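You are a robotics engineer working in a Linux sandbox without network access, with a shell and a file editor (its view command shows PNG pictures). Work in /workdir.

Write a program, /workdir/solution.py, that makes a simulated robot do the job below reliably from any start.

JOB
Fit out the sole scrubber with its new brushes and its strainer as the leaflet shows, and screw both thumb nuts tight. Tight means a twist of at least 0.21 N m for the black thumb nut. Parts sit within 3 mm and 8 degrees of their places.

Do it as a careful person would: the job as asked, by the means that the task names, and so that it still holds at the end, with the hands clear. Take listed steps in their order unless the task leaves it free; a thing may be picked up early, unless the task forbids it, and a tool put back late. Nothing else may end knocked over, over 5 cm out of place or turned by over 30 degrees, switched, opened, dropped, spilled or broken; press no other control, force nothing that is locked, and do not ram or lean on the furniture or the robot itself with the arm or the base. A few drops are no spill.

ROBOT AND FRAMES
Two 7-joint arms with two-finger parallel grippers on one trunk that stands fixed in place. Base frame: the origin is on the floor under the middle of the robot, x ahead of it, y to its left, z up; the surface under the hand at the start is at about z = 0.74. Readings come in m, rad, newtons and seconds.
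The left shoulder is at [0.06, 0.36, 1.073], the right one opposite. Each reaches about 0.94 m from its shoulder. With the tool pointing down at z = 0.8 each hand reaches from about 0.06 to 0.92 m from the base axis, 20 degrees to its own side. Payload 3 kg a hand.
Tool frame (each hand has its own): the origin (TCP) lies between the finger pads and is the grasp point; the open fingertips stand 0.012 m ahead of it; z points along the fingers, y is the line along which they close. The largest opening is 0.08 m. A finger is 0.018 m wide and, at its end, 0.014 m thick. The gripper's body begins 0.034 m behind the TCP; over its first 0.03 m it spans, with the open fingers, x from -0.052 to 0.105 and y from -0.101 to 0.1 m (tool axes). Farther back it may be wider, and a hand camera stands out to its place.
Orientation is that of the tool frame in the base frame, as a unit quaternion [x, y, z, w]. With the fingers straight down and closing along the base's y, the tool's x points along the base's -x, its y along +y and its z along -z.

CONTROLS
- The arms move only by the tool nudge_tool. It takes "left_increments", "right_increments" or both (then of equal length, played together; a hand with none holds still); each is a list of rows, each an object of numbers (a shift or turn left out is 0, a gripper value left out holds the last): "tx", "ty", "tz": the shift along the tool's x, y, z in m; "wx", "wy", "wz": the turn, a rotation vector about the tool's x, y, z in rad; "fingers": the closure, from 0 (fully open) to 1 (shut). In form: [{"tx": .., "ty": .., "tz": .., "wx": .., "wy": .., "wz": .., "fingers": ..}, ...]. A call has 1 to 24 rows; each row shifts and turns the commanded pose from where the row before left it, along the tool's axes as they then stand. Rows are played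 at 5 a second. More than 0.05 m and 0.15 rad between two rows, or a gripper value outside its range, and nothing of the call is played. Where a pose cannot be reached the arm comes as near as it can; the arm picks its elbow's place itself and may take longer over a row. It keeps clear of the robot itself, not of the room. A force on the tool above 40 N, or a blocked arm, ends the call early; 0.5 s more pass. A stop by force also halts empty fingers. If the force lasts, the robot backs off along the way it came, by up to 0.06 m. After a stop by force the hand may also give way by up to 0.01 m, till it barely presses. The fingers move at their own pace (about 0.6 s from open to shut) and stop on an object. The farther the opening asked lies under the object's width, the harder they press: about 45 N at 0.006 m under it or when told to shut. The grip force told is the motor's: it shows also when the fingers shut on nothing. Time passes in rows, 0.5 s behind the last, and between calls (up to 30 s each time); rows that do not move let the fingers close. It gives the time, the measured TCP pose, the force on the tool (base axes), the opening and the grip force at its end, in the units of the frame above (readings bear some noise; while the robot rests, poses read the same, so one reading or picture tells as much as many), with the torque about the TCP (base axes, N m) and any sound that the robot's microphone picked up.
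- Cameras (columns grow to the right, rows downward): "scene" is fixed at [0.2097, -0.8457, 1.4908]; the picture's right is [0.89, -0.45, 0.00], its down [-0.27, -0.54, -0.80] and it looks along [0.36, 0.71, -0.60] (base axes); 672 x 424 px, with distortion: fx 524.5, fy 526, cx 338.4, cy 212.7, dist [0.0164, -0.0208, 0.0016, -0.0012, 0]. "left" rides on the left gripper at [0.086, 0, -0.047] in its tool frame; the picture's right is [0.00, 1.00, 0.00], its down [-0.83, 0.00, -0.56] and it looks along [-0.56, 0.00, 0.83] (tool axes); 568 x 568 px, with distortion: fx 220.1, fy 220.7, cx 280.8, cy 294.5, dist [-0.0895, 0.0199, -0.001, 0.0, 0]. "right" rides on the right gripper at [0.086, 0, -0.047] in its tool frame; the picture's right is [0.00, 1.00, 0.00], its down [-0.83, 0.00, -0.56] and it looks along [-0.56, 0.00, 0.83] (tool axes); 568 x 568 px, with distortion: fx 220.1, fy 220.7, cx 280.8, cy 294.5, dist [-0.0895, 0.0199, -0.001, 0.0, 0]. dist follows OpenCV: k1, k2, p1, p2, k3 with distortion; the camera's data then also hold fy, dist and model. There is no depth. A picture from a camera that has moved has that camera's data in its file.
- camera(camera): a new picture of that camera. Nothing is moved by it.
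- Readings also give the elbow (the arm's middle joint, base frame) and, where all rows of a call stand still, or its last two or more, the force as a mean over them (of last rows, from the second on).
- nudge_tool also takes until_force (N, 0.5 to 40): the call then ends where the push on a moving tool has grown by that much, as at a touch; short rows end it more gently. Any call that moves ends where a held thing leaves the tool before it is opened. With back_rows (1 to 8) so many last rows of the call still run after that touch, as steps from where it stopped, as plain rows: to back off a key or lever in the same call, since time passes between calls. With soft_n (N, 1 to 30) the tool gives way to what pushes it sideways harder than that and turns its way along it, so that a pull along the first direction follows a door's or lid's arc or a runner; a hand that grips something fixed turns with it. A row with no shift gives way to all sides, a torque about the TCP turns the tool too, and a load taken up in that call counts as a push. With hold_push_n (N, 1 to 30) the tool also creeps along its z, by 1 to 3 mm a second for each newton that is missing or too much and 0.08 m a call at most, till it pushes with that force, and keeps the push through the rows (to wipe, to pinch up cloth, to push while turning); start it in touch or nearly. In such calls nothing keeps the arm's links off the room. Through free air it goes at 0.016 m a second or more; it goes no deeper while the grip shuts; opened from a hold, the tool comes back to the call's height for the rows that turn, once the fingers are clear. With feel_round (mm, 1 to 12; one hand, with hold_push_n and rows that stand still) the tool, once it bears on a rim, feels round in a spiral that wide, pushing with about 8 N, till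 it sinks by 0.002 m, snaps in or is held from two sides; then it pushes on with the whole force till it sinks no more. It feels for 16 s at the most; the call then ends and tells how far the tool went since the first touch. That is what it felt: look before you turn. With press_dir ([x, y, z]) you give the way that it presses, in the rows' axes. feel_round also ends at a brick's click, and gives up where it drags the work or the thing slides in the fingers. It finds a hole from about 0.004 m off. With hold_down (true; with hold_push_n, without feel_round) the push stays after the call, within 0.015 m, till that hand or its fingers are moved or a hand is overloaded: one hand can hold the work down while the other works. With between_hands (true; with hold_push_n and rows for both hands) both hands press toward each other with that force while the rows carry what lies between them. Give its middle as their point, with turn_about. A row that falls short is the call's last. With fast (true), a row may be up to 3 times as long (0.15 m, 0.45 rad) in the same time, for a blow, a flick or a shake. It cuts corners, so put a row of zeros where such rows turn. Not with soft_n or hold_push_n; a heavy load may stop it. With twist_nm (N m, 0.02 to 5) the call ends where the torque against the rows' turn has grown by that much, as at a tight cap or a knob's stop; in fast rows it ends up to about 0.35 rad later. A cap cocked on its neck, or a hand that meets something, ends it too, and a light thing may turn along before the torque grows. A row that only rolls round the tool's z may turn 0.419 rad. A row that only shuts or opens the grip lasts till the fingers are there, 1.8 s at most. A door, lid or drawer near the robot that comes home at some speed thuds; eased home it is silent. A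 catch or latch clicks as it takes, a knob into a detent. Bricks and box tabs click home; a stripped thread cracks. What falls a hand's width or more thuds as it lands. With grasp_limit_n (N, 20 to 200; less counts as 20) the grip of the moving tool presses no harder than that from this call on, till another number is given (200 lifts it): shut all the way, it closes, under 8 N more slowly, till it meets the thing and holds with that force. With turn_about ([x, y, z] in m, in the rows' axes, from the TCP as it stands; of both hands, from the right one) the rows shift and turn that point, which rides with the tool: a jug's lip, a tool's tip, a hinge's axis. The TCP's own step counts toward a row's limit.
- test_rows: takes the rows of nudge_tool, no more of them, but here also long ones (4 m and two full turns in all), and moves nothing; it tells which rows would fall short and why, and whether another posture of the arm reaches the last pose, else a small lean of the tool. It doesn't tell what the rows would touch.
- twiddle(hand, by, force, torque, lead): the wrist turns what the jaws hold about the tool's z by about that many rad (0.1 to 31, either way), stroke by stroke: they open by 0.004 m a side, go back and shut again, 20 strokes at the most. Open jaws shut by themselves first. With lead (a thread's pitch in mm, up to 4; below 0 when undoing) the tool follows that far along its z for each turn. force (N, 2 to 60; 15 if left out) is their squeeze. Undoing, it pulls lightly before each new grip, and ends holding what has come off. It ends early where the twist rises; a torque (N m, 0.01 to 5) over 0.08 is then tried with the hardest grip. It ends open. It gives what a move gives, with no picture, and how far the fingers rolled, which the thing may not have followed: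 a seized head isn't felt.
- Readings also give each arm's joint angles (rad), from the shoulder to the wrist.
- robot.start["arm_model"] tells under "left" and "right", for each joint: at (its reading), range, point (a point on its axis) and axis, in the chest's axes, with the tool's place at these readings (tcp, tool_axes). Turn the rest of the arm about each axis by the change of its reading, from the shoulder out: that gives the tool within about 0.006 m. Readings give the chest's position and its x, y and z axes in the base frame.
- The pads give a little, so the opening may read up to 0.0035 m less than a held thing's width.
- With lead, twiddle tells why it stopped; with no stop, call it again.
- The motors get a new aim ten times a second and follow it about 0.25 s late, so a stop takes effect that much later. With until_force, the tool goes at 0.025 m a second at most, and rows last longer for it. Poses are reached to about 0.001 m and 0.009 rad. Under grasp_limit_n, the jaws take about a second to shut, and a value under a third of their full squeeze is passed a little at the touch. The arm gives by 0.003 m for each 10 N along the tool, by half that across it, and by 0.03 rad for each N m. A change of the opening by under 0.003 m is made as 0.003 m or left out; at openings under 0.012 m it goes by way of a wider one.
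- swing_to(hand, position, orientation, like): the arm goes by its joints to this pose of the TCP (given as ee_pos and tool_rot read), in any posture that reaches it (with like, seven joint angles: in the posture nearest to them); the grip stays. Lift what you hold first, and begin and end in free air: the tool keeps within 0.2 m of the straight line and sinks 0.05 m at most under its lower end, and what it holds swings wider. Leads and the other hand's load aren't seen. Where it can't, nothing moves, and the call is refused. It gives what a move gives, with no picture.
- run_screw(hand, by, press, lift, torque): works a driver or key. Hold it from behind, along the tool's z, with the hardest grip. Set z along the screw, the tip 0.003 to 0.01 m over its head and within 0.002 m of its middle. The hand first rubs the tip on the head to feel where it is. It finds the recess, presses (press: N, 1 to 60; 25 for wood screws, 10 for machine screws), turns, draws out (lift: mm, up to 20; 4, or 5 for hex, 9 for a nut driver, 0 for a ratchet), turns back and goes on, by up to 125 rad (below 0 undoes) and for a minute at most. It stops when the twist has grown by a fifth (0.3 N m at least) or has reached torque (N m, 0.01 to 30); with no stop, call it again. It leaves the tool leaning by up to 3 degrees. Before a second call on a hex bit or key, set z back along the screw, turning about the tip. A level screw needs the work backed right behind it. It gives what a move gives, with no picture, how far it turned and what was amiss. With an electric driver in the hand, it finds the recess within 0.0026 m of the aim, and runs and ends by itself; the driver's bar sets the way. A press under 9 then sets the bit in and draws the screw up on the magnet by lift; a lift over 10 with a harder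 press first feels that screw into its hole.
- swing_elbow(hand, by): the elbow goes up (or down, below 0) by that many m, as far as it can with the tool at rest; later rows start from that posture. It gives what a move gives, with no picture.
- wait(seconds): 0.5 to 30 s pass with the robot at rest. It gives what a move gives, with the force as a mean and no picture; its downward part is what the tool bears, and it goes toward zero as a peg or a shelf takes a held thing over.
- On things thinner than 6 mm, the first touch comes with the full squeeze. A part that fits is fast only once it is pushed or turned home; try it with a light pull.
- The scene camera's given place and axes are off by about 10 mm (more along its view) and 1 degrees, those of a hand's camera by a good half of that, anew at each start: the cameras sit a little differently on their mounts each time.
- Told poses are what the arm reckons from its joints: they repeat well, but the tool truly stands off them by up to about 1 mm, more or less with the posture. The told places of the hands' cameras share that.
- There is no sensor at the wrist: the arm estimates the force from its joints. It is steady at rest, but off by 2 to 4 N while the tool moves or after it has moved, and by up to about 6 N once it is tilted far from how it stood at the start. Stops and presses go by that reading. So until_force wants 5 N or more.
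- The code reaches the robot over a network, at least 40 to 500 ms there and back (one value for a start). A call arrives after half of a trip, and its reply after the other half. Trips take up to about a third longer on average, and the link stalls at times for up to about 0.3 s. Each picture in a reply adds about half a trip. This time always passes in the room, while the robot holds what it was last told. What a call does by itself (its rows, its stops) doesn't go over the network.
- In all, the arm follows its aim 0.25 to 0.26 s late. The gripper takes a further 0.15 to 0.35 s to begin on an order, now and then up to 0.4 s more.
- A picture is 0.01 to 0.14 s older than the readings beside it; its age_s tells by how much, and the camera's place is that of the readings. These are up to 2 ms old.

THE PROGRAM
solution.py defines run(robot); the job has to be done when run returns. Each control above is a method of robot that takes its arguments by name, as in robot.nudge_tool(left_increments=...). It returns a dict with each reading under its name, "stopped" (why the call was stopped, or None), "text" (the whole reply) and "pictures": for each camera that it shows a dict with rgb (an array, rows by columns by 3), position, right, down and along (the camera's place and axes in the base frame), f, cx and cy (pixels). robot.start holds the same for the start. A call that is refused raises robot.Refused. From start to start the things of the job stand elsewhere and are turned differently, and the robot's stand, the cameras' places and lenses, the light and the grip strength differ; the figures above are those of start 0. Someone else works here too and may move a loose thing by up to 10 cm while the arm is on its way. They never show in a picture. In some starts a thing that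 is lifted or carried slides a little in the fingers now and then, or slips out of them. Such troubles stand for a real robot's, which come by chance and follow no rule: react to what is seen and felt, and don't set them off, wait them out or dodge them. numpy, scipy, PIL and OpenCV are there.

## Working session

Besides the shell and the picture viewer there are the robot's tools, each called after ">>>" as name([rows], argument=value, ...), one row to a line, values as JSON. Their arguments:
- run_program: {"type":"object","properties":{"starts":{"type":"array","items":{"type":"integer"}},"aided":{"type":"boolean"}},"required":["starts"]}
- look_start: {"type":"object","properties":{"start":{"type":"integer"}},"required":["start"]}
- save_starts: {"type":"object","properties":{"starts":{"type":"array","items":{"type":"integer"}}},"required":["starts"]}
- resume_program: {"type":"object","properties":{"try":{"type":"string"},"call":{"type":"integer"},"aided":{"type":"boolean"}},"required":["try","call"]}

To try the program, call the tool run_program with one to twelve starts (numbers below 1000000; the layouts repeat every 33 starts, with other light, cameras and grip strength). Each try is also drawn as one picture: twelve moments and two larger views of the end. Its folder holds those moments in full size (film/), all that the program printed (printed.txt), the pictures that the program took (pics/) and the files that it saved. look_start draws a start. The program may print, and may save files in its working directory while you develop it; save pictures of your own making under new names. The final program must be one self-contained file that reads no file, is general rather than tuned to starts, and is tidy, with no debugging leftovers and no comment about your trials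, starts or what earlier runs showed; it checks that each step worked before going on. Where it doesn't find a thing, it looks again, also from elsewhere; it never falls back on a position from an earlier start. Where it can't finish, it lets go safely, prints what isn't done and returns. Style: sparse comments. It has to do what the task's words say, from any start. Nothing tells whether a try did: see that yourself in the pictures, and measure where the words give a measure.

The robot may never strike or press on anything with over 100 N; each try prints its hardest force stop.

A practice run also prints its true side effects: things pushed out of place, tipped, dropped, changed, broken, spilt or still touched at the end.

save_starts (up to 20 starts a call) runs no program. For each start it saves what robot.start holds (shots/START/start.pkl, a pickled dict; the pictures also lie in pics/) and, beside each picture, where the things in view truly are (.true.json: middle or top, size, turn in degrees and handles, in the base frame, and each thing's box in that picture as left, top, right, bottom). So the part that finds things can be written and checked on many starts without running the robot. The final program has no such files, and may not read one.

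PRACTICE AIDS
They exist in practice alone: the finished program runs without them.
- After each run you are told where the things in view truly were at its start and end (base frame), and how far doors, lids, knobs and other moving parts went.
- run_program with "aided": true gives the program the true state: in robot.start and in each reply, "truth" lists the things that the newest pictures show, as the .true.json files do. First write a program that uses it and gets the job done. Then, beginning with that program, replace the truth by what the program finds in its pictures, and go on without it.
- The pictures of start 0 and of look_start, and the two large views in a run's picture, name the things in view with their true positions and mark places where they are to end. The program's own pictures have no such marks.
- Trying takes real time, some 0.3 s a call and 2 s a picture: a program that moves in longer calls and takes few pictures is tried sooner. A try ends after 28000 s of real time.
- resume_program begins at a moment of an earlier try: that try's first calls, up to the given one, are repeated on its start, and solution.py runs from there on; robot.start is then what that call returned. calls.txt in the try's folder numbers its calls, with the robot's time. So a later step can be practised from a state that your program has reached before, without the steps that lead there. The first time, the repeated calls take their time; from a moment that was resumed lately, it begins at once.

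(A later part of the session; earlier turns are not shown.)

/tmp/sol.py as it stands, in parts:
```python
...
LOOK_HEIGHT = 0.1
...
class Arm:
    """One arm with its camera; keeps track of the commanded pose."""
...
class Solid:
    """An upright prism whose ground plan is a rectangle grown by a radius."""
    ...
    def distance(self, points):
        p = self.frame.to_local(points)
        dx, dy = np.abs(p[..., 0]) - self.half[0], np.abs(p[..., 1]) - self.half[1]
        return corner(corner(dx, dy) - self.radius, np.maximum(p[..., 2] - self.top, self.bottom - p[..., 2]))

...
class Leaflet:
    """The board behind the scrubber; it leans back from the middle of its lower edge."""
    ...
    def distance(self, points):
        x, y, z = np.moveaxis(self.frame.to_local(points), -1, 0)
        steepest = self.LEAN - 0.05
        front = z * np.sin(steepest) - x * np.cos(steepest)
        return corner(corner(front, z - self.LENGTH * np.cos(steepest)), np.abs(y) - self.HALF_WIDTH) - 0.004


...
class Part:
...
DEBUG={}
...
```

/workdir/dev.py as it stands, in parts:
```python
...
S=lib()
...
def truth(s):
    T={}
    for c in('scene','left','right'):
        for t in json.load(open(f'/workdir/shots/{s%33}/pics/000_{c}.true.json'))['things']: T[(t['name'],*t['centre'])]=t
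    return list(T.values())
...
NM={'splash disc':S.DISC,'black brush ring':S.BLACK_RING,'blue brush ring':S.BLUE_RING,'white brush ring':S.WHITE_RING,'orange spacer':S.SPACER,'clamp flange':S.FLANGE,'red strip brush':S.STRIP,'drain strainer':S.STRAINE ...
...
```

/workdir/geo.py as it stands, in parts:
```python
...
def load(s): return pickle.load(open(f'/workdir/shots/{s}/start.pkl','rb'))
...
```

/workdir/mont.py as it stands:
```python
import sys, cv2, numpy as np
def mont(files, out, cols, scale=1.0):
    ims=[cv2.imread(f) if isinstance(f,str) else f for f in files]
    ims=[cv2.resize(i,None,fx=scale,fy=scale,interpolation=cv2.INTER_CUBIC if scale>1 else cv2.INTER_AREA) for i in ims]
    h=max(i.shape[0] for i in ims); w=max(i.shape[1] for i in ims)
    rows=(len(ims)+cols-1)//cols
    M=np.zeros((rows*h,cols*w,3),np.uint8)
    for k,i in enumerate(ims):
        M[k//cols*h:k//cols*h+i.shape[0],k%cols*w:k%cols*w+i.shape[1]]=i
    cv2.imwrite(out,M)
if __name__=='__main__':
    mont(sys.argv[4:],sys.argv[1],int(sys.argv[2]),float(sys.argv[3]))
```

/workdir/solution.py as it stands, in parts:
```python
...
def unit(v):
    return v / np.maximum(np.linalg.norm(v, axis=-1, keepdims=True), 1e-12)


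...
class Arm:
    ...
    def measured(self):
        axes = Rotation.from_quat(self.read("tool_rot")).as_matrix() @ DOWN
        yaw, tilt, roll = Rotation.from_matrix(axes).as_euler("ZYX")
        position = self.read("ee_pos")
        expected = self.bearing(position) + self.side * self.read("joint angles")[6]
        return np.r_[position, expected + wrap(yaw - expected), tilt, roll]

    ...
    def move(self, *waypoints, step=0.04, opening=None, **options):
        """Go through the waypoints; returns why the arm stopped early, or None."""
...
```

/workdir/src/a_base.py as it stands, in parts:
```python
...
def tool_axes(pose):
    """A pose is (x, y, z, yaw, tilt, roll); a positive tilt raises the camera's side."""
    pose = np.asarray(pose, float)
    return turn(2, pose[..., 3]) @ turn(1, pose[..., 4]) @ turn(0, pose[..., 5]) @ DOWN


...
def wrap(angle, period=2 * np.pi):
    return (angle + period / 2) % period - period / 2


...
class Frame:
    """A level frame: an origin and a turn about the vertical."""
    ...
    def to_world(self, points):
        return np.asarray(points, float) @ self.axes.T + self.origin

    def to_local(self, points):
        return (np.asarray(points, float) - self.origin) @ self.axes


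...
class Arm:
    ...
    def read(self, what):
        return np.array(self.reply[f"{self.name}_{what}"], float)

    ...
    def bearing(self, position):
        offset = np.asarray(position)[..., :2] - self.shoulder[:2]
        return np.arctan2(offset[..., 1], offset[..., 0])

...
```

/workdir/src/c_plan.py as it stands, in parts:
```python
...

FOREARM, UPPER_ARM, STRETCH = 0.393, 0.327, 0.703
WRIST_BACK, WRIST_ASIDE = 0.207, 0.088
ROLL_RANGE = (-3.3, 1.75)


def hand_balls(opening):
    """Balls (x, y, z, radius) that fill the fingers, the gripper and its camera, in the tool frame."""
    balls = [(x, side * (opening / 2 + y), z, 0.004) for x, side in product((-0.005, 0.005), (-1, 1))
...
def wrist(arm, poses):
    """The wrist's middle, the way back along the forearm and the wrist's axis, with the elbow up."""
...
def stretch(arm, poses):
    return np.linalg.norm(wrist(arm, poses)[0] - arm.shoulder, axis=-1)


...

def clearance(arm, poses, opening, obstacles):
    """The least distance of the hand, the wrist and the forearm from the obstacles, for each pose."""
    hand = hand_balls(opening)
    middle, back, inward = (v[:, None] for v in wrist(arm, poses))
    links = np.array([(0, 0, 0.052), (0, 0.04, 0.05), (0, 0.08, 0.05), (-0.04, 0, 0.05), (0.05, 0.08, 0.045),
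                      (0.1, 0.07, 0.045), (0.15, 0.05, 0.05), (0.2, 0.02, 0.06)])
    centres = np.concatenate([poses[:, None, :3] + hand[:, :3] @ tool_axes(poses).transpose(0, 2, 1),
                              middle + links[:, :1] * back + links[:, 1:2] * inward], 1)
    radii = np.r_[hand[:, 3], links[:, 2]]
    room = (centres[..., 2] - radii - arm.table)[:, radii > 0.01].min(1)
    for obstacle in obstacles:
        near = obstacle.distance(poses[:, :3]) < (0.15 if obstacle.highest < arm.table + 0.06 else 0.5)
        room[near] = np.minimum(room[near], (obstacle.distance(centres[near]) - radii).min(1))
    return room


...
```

```bash
cd /workdir && python - <<'E'
s=open('src/c_plan.py').read()
a=s.index("def clearance("); 
s=s[:a]+'''def clearances(arm, poses, opening, obstacles):
    """For each pose, how far the hand, wrist and forearm stay from the table and from each obstacle."""
    hand = hand_balls(opening)
    middle, back, inward = (v[:, None] for v in wrist(arm, poses))
    centres = np.concatenate([poses[:, None, :3] + hand[:, :3] @ tool_axes(poses).transpose(0, 2, 1),
                              middle + WRIST_BALLS[:, :1] * back + WRIST_BALLS[:, 1:2] * inward], 1)
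    radii = np.r_[hand[:, 3], WRIST_BALLS[:, 2]]
    room = np.ones((len(poses), len(obstacles) + 1))
    room[:, -1] = (centres[..., 2] - radii - arm.table)[:, radii > 0.01].min(1)
    for k, obstacle in enumerate(obstacles):
        near = obstacle.distance(poses[:, :3]) < (0.15 if obstacle.highest < arm.table + 0.06 else 0.5)
        room[near, k] = (obstacle.distance(centres[near]) - radii).min(1)
    return room


def pose_costs(arm, poses, opening, obstacles):
    """What speaks against each pose; infinite where it is out of reach or touches something."""
    flat = poses.reshape(-1, 6)
    roll = arm.side * (flat[:, 3] - arm.bearing(flat))
    span = np.maximum(stretch(arm, flat), stretch(arm, flat + [0, 0, LOOK_HEIGHT, 0, 0, 0]))
    fit = (span < STRETCH) & (roll > ROLL_RANGE[0]) & (roll < ROLL_RANGE[1])
    room = np.zeros((len(flat), len(obstacles) + 1))
    room[fit] = clearances(arm, flat[fit], opening, obstacles)
    costs = (3 * ((np.maximum(0.016 - room, 0) / 0.01) ** 2).sum(1) + (np.maximum(span - 0.66, 0) / 0.025) ** 2
             + 0.3 * flat[:, 3] ** 2 + 0.1 * roll ** 2 + 8 * flat[:, 4] ** 2)
    DEBUG['room'] = room
    return np.where(room.min(1) > 0.0025, costs, np.inf).reshape(poses.shape[:-1])


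def grasps_for(kind, upright=False):
    """Rows of (offset along the part, tilt)."""
    offsets = [0.0] if kind.round else np.linspace(-0.036, 0.036, 13)
    return np.array(list(product(offsets, [0.0] if upright else np.radians(np.arange(-35, 36, 5)))))


def grip_poses(part, grasps):
    """For each grasp, the tool's poses at every yaw that the part allows."""
    kind, frame = part.kind, part.frame
    yaws = np.radians(np.arange(-230, 231, 10)) if kind.round else wrap(frame.yaw, np.pi) + np.pi * np.arange(-1, 2)
    offset, tilt, yaw = np.broadcast_arrays(*grasps.T[..., None], yaws)
    tips = 0.012 * (np.cos(tilt) - 1) + 0.009 * np.abs(np.sin(tilt))
    x, y, z = frame.origin
    return np.stack([x + offset * np.cos(yaw), y + offset * np.sin(yaw), z + kind.grip_height + tips,
                     yaw, tilt, 0 * yaw], -1)
'''
s=s.replace("ROLL_RANGE = (-3.3, 1.75)\n","""ROLL_RANGE = (-3.3, 1.75)
# Round the wrist: back along the forearm, inward along the wrist's axis, radius.
WRIST_BALLS = np.array([(0, 0, 0.052), (0, 0.04, 0.05), (0, 0.08, 0.05), (-0.04, 0, 0.05), (0.05, 0.08, 0.045),
                        (0.1, 0.07, 0.045), (0.15, 0.05, 0.05), (0.2, 0.02, 0.06)])
""")
open('src/c_plan.py','w').write(s)
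E
cat > t9.py <<'E'
from dev import *
import types,time
LAY=pickle.load(open('lay.pkl','rb'))
def setup(s):
    R=types.SimpleNamespace(start=pickle.load(open(f'shots/{s}/start.pkl','rb')))
    arms=[S.Arm(R,n) for n in('left','right')]
    body=S.Frame(*LAY[s][0],0)
    for a in arms:a.body=body
    parts=[S.Part(NM[t['name']],S.Frame(*t['centre'][:2],0.74,np.radians(t['yaw']-90))) for t in truth(s)]
    fix=[S.Leaflet(S.Frame(*LAY[s][1])),S.Solid(0,-0.05,0,S.BODY_HALF,body),S.Solid(0,-0.05,-0.042,S.BODY_HALF+[0,0.02],body)]+[S.Solid(0.006,0,0.128,(0,0),S.Frame(*body.to_world([*p,0]),0)) for p in S.SPINDLES]
    return arms,body,parts,fix
if __name__=='__main__':
  for s in range(33):
    arms,body,parts,fix=setup(s)
    for p in parts:
        obs=fix+[q.hull for q in parts if q is not p]; G=S.grasps_for(p.kind); P=S.grip_poses(p,G); best=[]
        for a in arms:
            c=S.pose_costs(a,P,p.kind.width+0.012,obs); i=c.argmin()
            best.append((c.min(),a.name,P.reshape(-1,6)[i],S.DEBUG['room'][i].min(),S.stretch(a,P.reshape(-1,6)[i]),G[i//P.shape[1]][0]))
        b=min(best,key=lambda b:b[0])
        if b[0]>4.5: print(s,p.kind.name,p.frame.origin[:2],'%.1f %s yaw %.0f tilt %.0f room %.1f span %.3f off %.3f'%(b[0],b[1],*np.degrees(b[2][3:5]),b[3]*1000,b[4],b[5]), '' if p.kind.round else round(np.degrees(p.frame.yaw)))
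E
time python t9.py
```

```text
0 black ring [ 0.899 -0.299] 5.7 right yaw 20 tilt -25 room 8.0 span 0.697 off 0.000 
1 spacer [ 0.785 -0.076] 6.9 right yaw 140 tilt 0 room 10.0 span 0.700 off 0.000 
5 blue ring [ 0.764 -0.003] 6.4 left yaw -180 tilt 20 room 8.4 span 0.664 off 0.000 
6 splash disc [ 0.823 -0.158] inf left yaw -230 tilt -35 room 0.0 span 0.969 off 0.000 
7 white ring [0.893 0.23 ] inf left yaw -230 tilt -35 room 0.0 span 0.865 off 0.000 
9 clamp flange [ 0.924 -0.41 ] inf left yaw -230 tilt -35 room 0.0 span 1.207 off 0.000 
10 spacer [ 0.827 -0.029] inf left yaw -230 tilt -35 room 0.0 span 0.902 off 0.000 
10 clamp flange [ 0.8   -0.088] 5.3 right yaw 180 tilt 25 room 14.9 span 0.652 off 0.000 
12 white ring [ 0.918 -0.228] inf left yaw -230 tilt -35 room 0.0 span 1.086 off 0.000 
13 spacer [ 0.84  -0.104] 4.8 right yaw -10 tilt -15 room 10.0 span 0.702 off 0.000 
15 spacer [0.759 0.053] 4.6 left yaw 20 tilt 5 room 7.5 span 0.697 off 0.000 
16 spacer [0.914 0.305] 12.8 left yaw -190 tilt 35 room 5.2 span 0.695 off 0.000 
18 white ring [0.769 0.011] 6.7 left yaw -170 tilt 20 room 7.8 span 0.668 off 0.000 
19 spacer [ 0.753 -0.001] inf left yaw -230 tilt -35 room 0.0 span 0.824 off 0.000 
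20 blue ring [0.847 0.032] inf left yaw -230 tilt -35 room 0.0 span 0.891 off 0.000 
20 red strip brush [ 0.817 -0.108] inf left yaw -244 tilt -35 room 0.0 span 0.953 off -0.036 -64
21 splash disc [0.807 0.02 ] inf left yaw -230 tilt -35 room 0.0 span 0.860 off 0.000 
21 red strip brush [0.809 0.132] inf left yaw -96 tilt -35 room -23.2 span 0.697 off -0.036 -96
21 spacer [ 0.904 -0.287] inf left yaw -230 tilt -35 room 0.0 span 1.111 off 0.000 
24 red strip brush [0.815 0.073] inf left yaw -260 tilt -35 room 0.0 span 0.821 off -0.036 -260
26 blue ring [ 0.773 -0.028] 7.9 right yaw 160 tilt 20 room 8.3 span 0.670 off 0.000 
26 black ring [ 0.809 -0.112] 6.6 right yaw -30 tilt -5 room 6.6 span 0.699 off 0.000 
27 spacer [0.757 0.005] 8.2 left yaw -170 tilt 20 room 6.6 span 0.661 off 0.000 
27 black ring [ 0.898 -0.146] 10.1 right yaw 190 tilt 35 room 24.9 span 0.703 off 0.000 
28 spacer [0.913 0.35 ] inf left yaw -230 tilt -35 room 0.0 span 0.862 off 0.000 
30 spacer [0.918 0.378] 8.9 left yaw -170 tilt 35 room 35.4 span 0.698 off 0.000 
31 spacer [0.776 0.066] 5.4 left yaw -150 tilt 5 room 11.2 span 0.685 off 0.000 
31 spacer [ 0.834 -0.029] inf left yaw -230 tilt -35 room 0.0 span 0.908 off 0.000 
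32 red strip brush [0.75  0.222] 12.6 left yaw 80 tilt 0 room 3.1 span 0.624 off -0.030 -100
32 white ring [ 0.887 -0.191] 7.6 right yaw 30 tilt -25 room 8.0 span 0.701 off 0.000 
real	0m11.154s
user	0m9.120s
sys	0m2.216s
```

```bash
cd /workdir && cat > t10.py <<'E'
from t9 import *
from itertools import product
ST=float(sys.argv[1])
cases=[(6,.823,-.158),(7,.893,.23),(9,.924,-.41),(10,.827,-.029),(12,.918,-.228),(16,.914,.305),(19,.753,-.001),(20,.847,.032),(20,.817,-.108),(21,.807,.02),(21,.809,.132),(21,.904,-.287),(24,.815,.073),(28,.913,.35),(31,.834,-.029),(32,.75,.222)]
for s,x,y in cases:
    arms,body,parts,fix=setup(s)
    p=min(parts,key=lambda p:np.hypot(*(p.frame.origin[:2]-[x,y])))
    obs=fix+[q.hull for q in parts if q is not p]; names=['leaf','deck','foot','spL','spR']+[q.kind.name for q in parts if q is not p]+['table']
    k=p.kind
    yaws=np.radians(np.arange(-230,231,5)) if k.round else S.wrap(p.frame.yaw,np.pi)+np.pi*np.arange(-1,2)
    G=np.array(list(product([0] if k.round else np.linspace(-.04,.04,17),yaws,np.radians(np.arange(-30,51,2.5)))))
    P=np.c_[p.frame.origin[0]+G[:,0]*np.cos(G[:,1]),p.frame.origin[1]+G[:,0]*np.sin(G[:,1]),0.74+k.grip_height+0.012*(np.cos(G[:,2])-1)+0.009*abs(np.sin(G[:,2])),G[:,1:],0*G[:,0]]
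    o=''
    for a in arms:
        r=a.side*(P[:,3]-a.bearing(P)); Q=P[(S.stretch(a,P)<ST)&(r>-3.45)&(r<1.9)]
        if not len(Q): continue
        R=S.clearances(a,Q,k.width+0.01,obs); i=R.min(1).argmax(); j=np.argsort(R[i])[:2]
        o+=' | %s yaw %.0f tilt %.0f span %.3f %s %.0f %s %.0f'%(a.name,*np.degrees(Q[i,3:5]),S.stretch(a,Q[i]),names[j[0]],R[i,j[0]]*1000,names[j[1]],R[i,j[1]]*1000)
    print(s,k.name,body.to_local(p.frame.origin)[:2],o)
E
python t10.py 0.703; echo; python t10.py 0.715
```

```text
6 splash disc [ 0.158 -0.058]  | right yaw 160 tilt 2 span 0.703 spR 6 leaf 6
7 white ring [0.278 0.28 ]  | left yaw -40 tilt -30 span 0.701 leaf -5 table -1
9 clamp flange [ 0.309 -0.36 ]  | right yaw 180 tilt 42 span 0.702 leaf -25 table 30
10 spacer [ 0.212 -0.079]  | left yaw -195 tilt 38 span 0.702 deck 9 spR 10 | right yaw 195 tilt 38 span 0.688 deck 13 clamp flange 15
12 white ring [ 0.303 -0.378]  | right yaw 190 tilt 38 span 0.703 table 34 leaf 51
16 spacer [0.299 0.305]  | left yaw -200 tilt 38 span 0.701 leaf 14 table 34
19 spacer [ 0.138 -0.051]  | left yaw -175 tilt 18 span 0.661 spR 7 deck 15 | right yaw 170 tilt 0 span 0.701 spR 1 red strip brush 14
20 blue ring [0.182 0.082]  | left yaw -195 tilt 35 span 0.693 spL 1 red strip brush 9
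20 red strip brush [ 0.152 -0.058] 
21 splash disc [0.192 0.07 ]  | left yaw -195 tilt 35 span 0.674 spL 5 red strip brush 6 | right yaw 185 tilt 32 span 0.690 spL 11 spR 13
21 red strip brush [0.194 0.182]  | left yaw -96 tilt -10 span 0.702 leaf -14 deck 33
21 spacer [ 0.289 -0.237]  | right yaw 200 tilt 40 span 0.703 leaf 9 table 32
24 red strip brush [ 0.2   -0.077]  | left yaw -80 tilt -22 span 0.680 leaf -11 deck 14
28 spacer [0.298 0.3  ]  | left yaw -20 tilt -30 span 0.703 leaf -13 table -1
31 spacer [ 0.219 -0.079]  | left yaw -205 tilt 42 span 0.699 deck -15 spR -4 | right yaw 185 tilt 38 span 0.695 leaf 7 spR 14
32 red strip brush [0.135 0.122]  | left yaw 80 tilt 2 span 0.624 spL 4 leaf 4

6 splash disc [ 0.158 -0.058]  | right yaw 210 tilt 0 span 0.710 leaf 8 deck 13
7 white ring [0.278 0.28 ]  | left yaw -50 tilt -25 span 0.713 leaf 4 table 8
9 clamp flange [ 0.309 -0.36 ]  | right yaw 190 tilt 42 span 0.713 leaf -12 table 30
10 spacer [ 0.212 -0.079]  | left yaw -190 tilt 38 span 0.704 deck 10 spR 12 | right yaw 195 tilt 38 span 0.688 deck 13 clamp flange 15
12 white ring [ 0.303 -0.378]  | right yaw 175 tilt 30 span 0.714 table 38 leaf 43
16 spacer [0.299 0.305]  | left yaw -200 tilt 42 span 0.712 leaf 16 table 31
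19 spacer [ 0.138 -0.051]  | left yaw -175 tilt 18 span 0.661 spR 7 deck 15 | right yaw 160 tilt -5 span 0.713 leaf 12 deck 13
20 blue ring [0.182 0.082]  | left yaw -195 tilt 35 span 0.693 spL 1 red strip brush 9 | right yaw 200 tilt 38 span 0.715 spL 3 deck 8
20 red strip brush [ 0.152 -0.058]  | left yaw -64 tilt -28 span 0.713 spL -35 deck -24 | right yaw -64 tilt 0 span 0.713 deck 14 spR 18
21 splash disc [0.192 0.07 ]  | left yaw -195 tilt 35 span 0.674 spL 5 red strip brush 6 | right yaw 185 tilt 32 span 0.690 spL 11 spR 13
21 red strip brush [0.194 0.182]  | left yaw 84 tilt -5 span 0.714 leaf -12 deck 21
21 spacer [ 0.289 -0.237]  | right yaw 35 tilt -22 span 0.713 table 12 leaf 18
24 red strip brush [ 0.2   -0.077]  | left yaw -80 tilt -22 span 0.680 leaf -11 deck 14
28 spacer [0.298 0.3  ]  | left yaw -35 tilt -28 span 0.714 table 3 leaf 6
31 spacer [ 0.219 -0.079]  | left yaw -185 tilt 40 span 0.711 deck 6 spR 7 | right yaw 185 tilt 38 span 0.695 leaf 7 spR 14
32 red strip brush [0.135 0.122]  | left yaw 80 tilt 2 span 0.624 spL 4 leaf 4
```

```bash
cd /workdir && cat > src/exp1.py <<'E'

def fk(robot,arm):
    M=robot.start['arm_model'][arm.name]; q=arm.read('joint angles')-M['at']
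    R=np.eye(3); t=np.zeros(3); out=[]
    for p,a,d in zip(M['point'],M['axis'],q):
        p=R@np.array(p)+t; a=R@np.array(a); out.append((p+robot.start['chest position'],a))
        Q=Rotation.from_rotvec(unit(a)*d).as_matrix(); R=Q@R; t=Q@(t-p)+p
    return out
def run(robot):
    np.set_printoptions(precision=3,suppress=True)
    a=Arm(robot,'right')
    for yaw,tilt,b in [(0,0,-0.15),(-0.1,-25,-0.15),(180,38,-0.15),(120,30,-0.15),(60,-20,-0.15)]:
        d=np.array([np.cos(b),np.sin(b)])
        def P(st,z=0.87):
            r=0.5
            while stretch(a,np.r_[a.shoulder[:2]+r*d,z,np.radians([yaw,tilt,0])])<st: r+=0.0002
            return np.r_[a.shoulder[:2]+r*d,z,np.radians([yaw,tilt,0])]
        a.move(P(0.62,1.0)); print('yaw',yaw,'tilt',tilt)
        for st in (0.69,0.705,0.712,0.716,0.719):
            p=P(st); r=a.move(p); F=fk(robot,a); m,bk,ax=wrist(a,p); e=a.measured()-p
            print(' ',st,r,'err %.1f %.3f'%(np.linalg.norm(e[:3])*1000,np.linalg.norm(e[3:])),'q4 %.2f'%a.read('joint angles')[3],'dw',np.round((F[5][0]-m)*1000),'back',bk,F[4][1],'ax',ax,F[5][1])
        a.move(P(0.62,1.0))
E
cat src/[a-z]_*.py src/exp1.py > solution.py
```

```text
(no output)
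```

>>> run_program(starts=[23])

```text
start 23: the program ran to its end; ended at 62 s after 36 calls; force stops 0; side effects: none; picture: runs/009_start23/film.png
truly, at the start (base frame, m): splash disc middle [0.886, 0.427, 0.747], turned 167.0 degrees; black brush ring middle [0.625, 0.607, 0.75], turned 2.0 degrees; orange spacer middle [0.811, 0.474, 0.747], turned 9.0 degrees; blue brush ring middle [0.57, 0.382, 0.75], turned 167.0 degrees; orange spacer middle [0.688, 0.437, 0.747], turned -142.0 degrees; white brush ring middle [0.446, 0.573, 0.75], turned -160.0 degrees; clamp flange middle [0.75, 0.382, 0.746], turned 91.0 degrees; red strip brush middle [0.783, 0.285, 0.757], turned 45.0 degrees; splash disc middle [0.377, -0.002, 0.747], turned -103.0 degrees; black brush ring middle [0.73, -0.125, 0.75], turned -42.0 degrees; orange spacer middle [0.791, -0.229, 0.747], turned -76.0 degrees; blue brush ring middle [0.626, -0.103, 0.75], turned 112.0 degrees; orange spacer middle [0.454, -0.068, 0.747], turned 126.0 degrees; white brush ring middle [0.452, -0.266, 0.75], turned -153.0 degrees; clamp flange middle [0.633, -0.368, 0.746], turned -140.0 degrees; red strip brush middle [0.755, -0.002, 0.757], turned -142.0 degrees
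truly, at the end (base frame, m): splash disc middle [0.886, 0.427, 0.747], turned 167.0 degrees; black brush ring middle [0.625, 0.607, 0.75], turned 2.0 degrees; orange spacer middle [0.811, 0.474, 0.747], turned 9.0 degrees; blue brush ring middle [0.57, 0.382, 0.75], turned 167.0 degrees; orange spacer middle [0.688, 0.437, 0.747], turned -142.0 degrees; white brush ring middle [0.446, 0.573, 0.75], turned -160.0 degrees; clamp flange middle [0.75, 0.382, 0.746], turned 91.0 degrees; red strip brush middle [0.783, 0.285, 0.757], turned 45.0 degrees; splash disc middle [0.377, -0.002, 0.747], turned -103.0 degrees; black brush ring middle [0.73, -0.125, 0.75], turned -42.0 degrees; orange spacer middle [0.791, -0.229, 0.747], turned -76.0 degrees; blue brush ring middle [0.626, -0.103, 0.75], turned 112.0 degrees; orange spacer middle [0.454, -0.068, 0.747], turned 126.0 degrees; white brush ring middle [0.452, -0.266, 0.75], turned -153.0 degrees; clamp flange middle [0.633, -0.368, 0.746], turned -140.0 degrees; red strip brush middle [0.755, -0.002, 0.757], turned -142.0 degrees
 0.359] [ 0.917 -0.158 -0.366] ax [0.195 0.977 0.09 ] [0.204 0.975 0.091]
  0.719 None err 0.4 0.006 q4 0.54 dw [-0.  0.  1.] back [-0.938  0.15   0.312] [ 0.938 -0.159 -0.309] ax [0.189 0.978 0.087] [0.196 0.976 0.092]
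yaw 180 tilt 38
  0.69 None err 0.4 0.008 q4 1.04 dw [ -6. -34.  -4.] back [-0.822  0.114  0.559] [ 0.836 -0.011 -0.548] ax [0.331 0.908 0.258] [0.034 0.999 0.031]
  0.705 None err 0.5 0.010 q4 0.86 dw [ -4. -25.  -3.] back [-0.861  0.127  0.492] [ 0.88  -0.03  -0.475] ax [0.282 0.934 0.221] [0.063 0.996 0.055]
  0.712 None err 0.7 0.003 q4 0.73 dw [ -3. -20.  -2.] back [-0.885  0.134  0.446] [ 0.903 -0.046 -0.427] ax [0.26  0.944 0.203] [0.078 0.995 0.058]
  0.716 None err 0.6 0.005 q4 0.66 dw [ -3. -16.  -3.] back [-0.902  0.139  0.409] [ 0.916 -0.055 -0.398] ax [0.245 0.951 0.191] [0.089 0.994 0.067]
  0.719 None err 0.8 0.007 q4 0.56 dw [ -3. -14.  -1.] back [-0.919  0.144  0.366] [ 0.931 -0.071 -0.357] ax [0.23  0.956 0.18 ] [0.106 0.991 0.078]
yaw 120 tilt 30
  0.69 None err 0.6 0.003 q4 1.06 dw [-2.  7. -5.] back [-0.869  0.081  0.489] [ 0.852 -0.133 -0.506] ax [-0.245  0.837 -0.489] [-0.146  0.868 -0.474]
  0.705 None err 0.8 0.003 q4 0.87 dw [-0.  7. -2.] back [-0.903  0.079  0.422] [ 0.894 -0.119 -0.431] ax [-0.187  0.856 -0.482] [-0.108  0.877 -0.467]
  0.712 None err 0.1 0.001 q4 0.77 dw [-1.  5. -3.] back [-0.923  0.078  0.378] [ 0.913 -0.115 -0.392] ax [-0.153  0.865 -0.477] [-0.088  0.881 -0.464]
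  0.716 None err 0.6 0.003 q4 0.68 dw [-1.  4. -1.] back [-0.936  0.077  0.342] [ 0.929 -0.11  -0.355] ax [-0.129  0.872 -0.473] [-0.072  0.884 -0.462]
  0.719 None err 0.9 0.003 q4 0.57 dw [-0.  2. -2.] back [-0.952  0.076  0.298] [ 0.945 -0.105 -0.309] ax [-0.103  0.877 -0.468] [-0.051  0.888 -0.457]
yaw 60 tilt -20
  0.69 None err 0.9 0.003 q4 1.04 dw [-0. -2. -1.] back [-0.868  0.184  0.461] [ 0.863 -0.182 -0.471] ax [0.389 0.856 0.341] [0.369 0.865 0.341]
  0.705 None err 0.8 0.003 q4 0.87 dw [-1. -2. -1.] back [-0.899  0.194  0.392] [ 0.896 -0.193 -0.4  ] ax [0.356 0.871 0.339] [0.341 0.876 0.341]
  0.712 None err 0.6 0.005 q4 0.77 dw [-1. -1. -1.] back [-0.917  0.199  0.346] [ 0.912 -0.197 -0.361] ax [0.337 0.879 0.338] [0.325 0.883 0.339]
  0.716 None err 0.8 0.005 q4 0.67 dw [-1. -2. -1.] back [-0.929  0.203  0.309] [ 0.926 -0.203 -0.319] ax [0.322 0.885 0.337] [0.31  0.889 0.338]
  0.719 None err 0.4 0.003 q4 0.48 dw [ 0. -1.  1.] back [-0.942  0.208  0.263] [ 0.95  -0.208 -0.235] ax [0.305 0.891 0.336] [0.279 0.901 0.333]
```

```bash
cd /workdir && sed -i 's/0.393, 0.327, 0.703/0.393, 0.327, 0.717/; s/(np.maximum(span - 0.66, 0) \/ 0.025)/(np.maximum(span - 0.68, 0) \/ 0.025)/; s/np.arange(-35, 36, 5)/np.arange(-30, 46, 5)/' src/c_plan.py && sed -i 's/S.Leaflet(S.Frame(\*LAY\[s\]\[1\]))/S.Leaflet(S.Frame(*(LAY[s][1]+np.array([0.008,0,0,0]))))/' t9.py && python t9.py | awk '$0 ~ /inf/ || $0 ~ / room [0-7]\./'; python t10.py 0.717 | cut -c1-200
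```

```text
9 clamp flange [ 0.924 -0.41 ] inf left yaw -230 tilt -30 room 0.0 span 1.187 off 0.000 
10 spacer [ 0.827 -0.029] 11.9 right yaw 200 tilt 40 room 7.8 span 0.710 off 0.000 
18 white ring [0.769 0.011] 6.6 left yaw -170 tilt 20 room 7.8 span 0.668 off 0.000 
20 blue ring [0.847 0.032] inf left yaw -230 tilt -30 room 0.0 span 0.873 off 0.000 
21 splash disc [0.807 0.02 ] 7.6 left yaw -50 tilt -10 room 6.4 span 0.713 off 0.000 
21 red strip brush [0.809 0.132] inf left yaw -96 tilt -30 room -14.6 span 0.694 off -0.036 -96
24 red strip brush [0.815 0.073] inf left yaw -260 tilt -30 room 0.0 span 0.809 off -0.036 -260
26 blue ring [ 0.773 -0.028] 6.4 right yaw -40 tilt 5 room 4.3 span 0.714 off 0.000 
27 spacer [0.757 0.005] 6.6 left yaw 20 tilt 5 room 7.3 span 0.715 off 0.000 
28 spacer [0.913 0.35 ] 9.7 left yaw -30 tilt -25 room 4.1 span 0.714 off 0.000 
32 red strip brush [0.75  0.222] 5.7 left yaw 80 tilt 5 room 6.5 span 0.623 off -0.024 -100
6 splash disc [ 0.158 -0.058]  | right yaw 150 tilt 0 span 0.710 spR 13 leaf 14
7 white ring [0.278 0.28 ]  | left yaw -50 tilt -25 span 0.713 table 8 leaf 9
9 clamp flange [ 0.309 -0.36 ]  | right yaw 20 tilt -30 span 0.716 table -2 leaf 1
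10 spacer [ 0.212 -0.079]  | left yaw -190 tilt 38 span 0.704 deck 10 spR 12 | right yaw 195 tilt 38 span 0.688 deck 13 clamp flange 15
12 white ring [ 0.303 -0.378]  | right yaw 180 tilt 28 span 0.717 table 40 leaf 47
16 spacer [0.299 0.305]  | left yaw -200 tilt 42 span 0.712 leaf 18 table 31
19 spacer [ 0.138 -0.051]  | left yaw -175 tilt 18 span 0.661 spR 7 deck 15 | right yaw 180 tilt -5 span 0.716 red strip brush 14 spR 17
20 blue ring [0.182 0.082]  | left yaw -195 tilt 35 span 0.693 spL 1 red strip brush 9 | right yaw 200 tilt 38 span 0.715 spL 3 deck 8
20 red strip brush [ 0.152 -0.058]  | left yaw -64 tilt -25 span 0.717 spL -32 deck -24 | right yaw -64 tilt 0 span 0.713 deck 14 spR 18
21 splash disc [0.192 0.07 ]  | left yaw -50 tilt -10 span 0.713 leaf 6 spL 7 | right yaw 185 tilt 32 span 0.690 spL 11 spR 13
21 red strip brush [0.194 0.182]  | left yaw 84 tilt -7 span 0.716 leaf -5 deck 20
21 spacer [ 0.289 -0.237]  | right yaw 200 tilt 42 span 0.713 leaf 17 table 31
24 red strip brush [ 0.2   -0.077]  | left yaw -80 tilt -22 span 0.680 leaf -3 deck 14
28 spacer [0.298 0.3  ]  | left yaw -30 tilt -25 span 0.714 leaf 4 table 8
31 spacer [ 0.219 -0.079]  | left yaw -185 tilt 40 span 0.711 deck 6 spR 7 | right yaw 185 tilt 38 span 0.695 spR 14 leaf 15
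32 red strip brush [0.135 0.122]  | left yaw 80 tilt -5 span 0.625 leaf 8 spL 8
```

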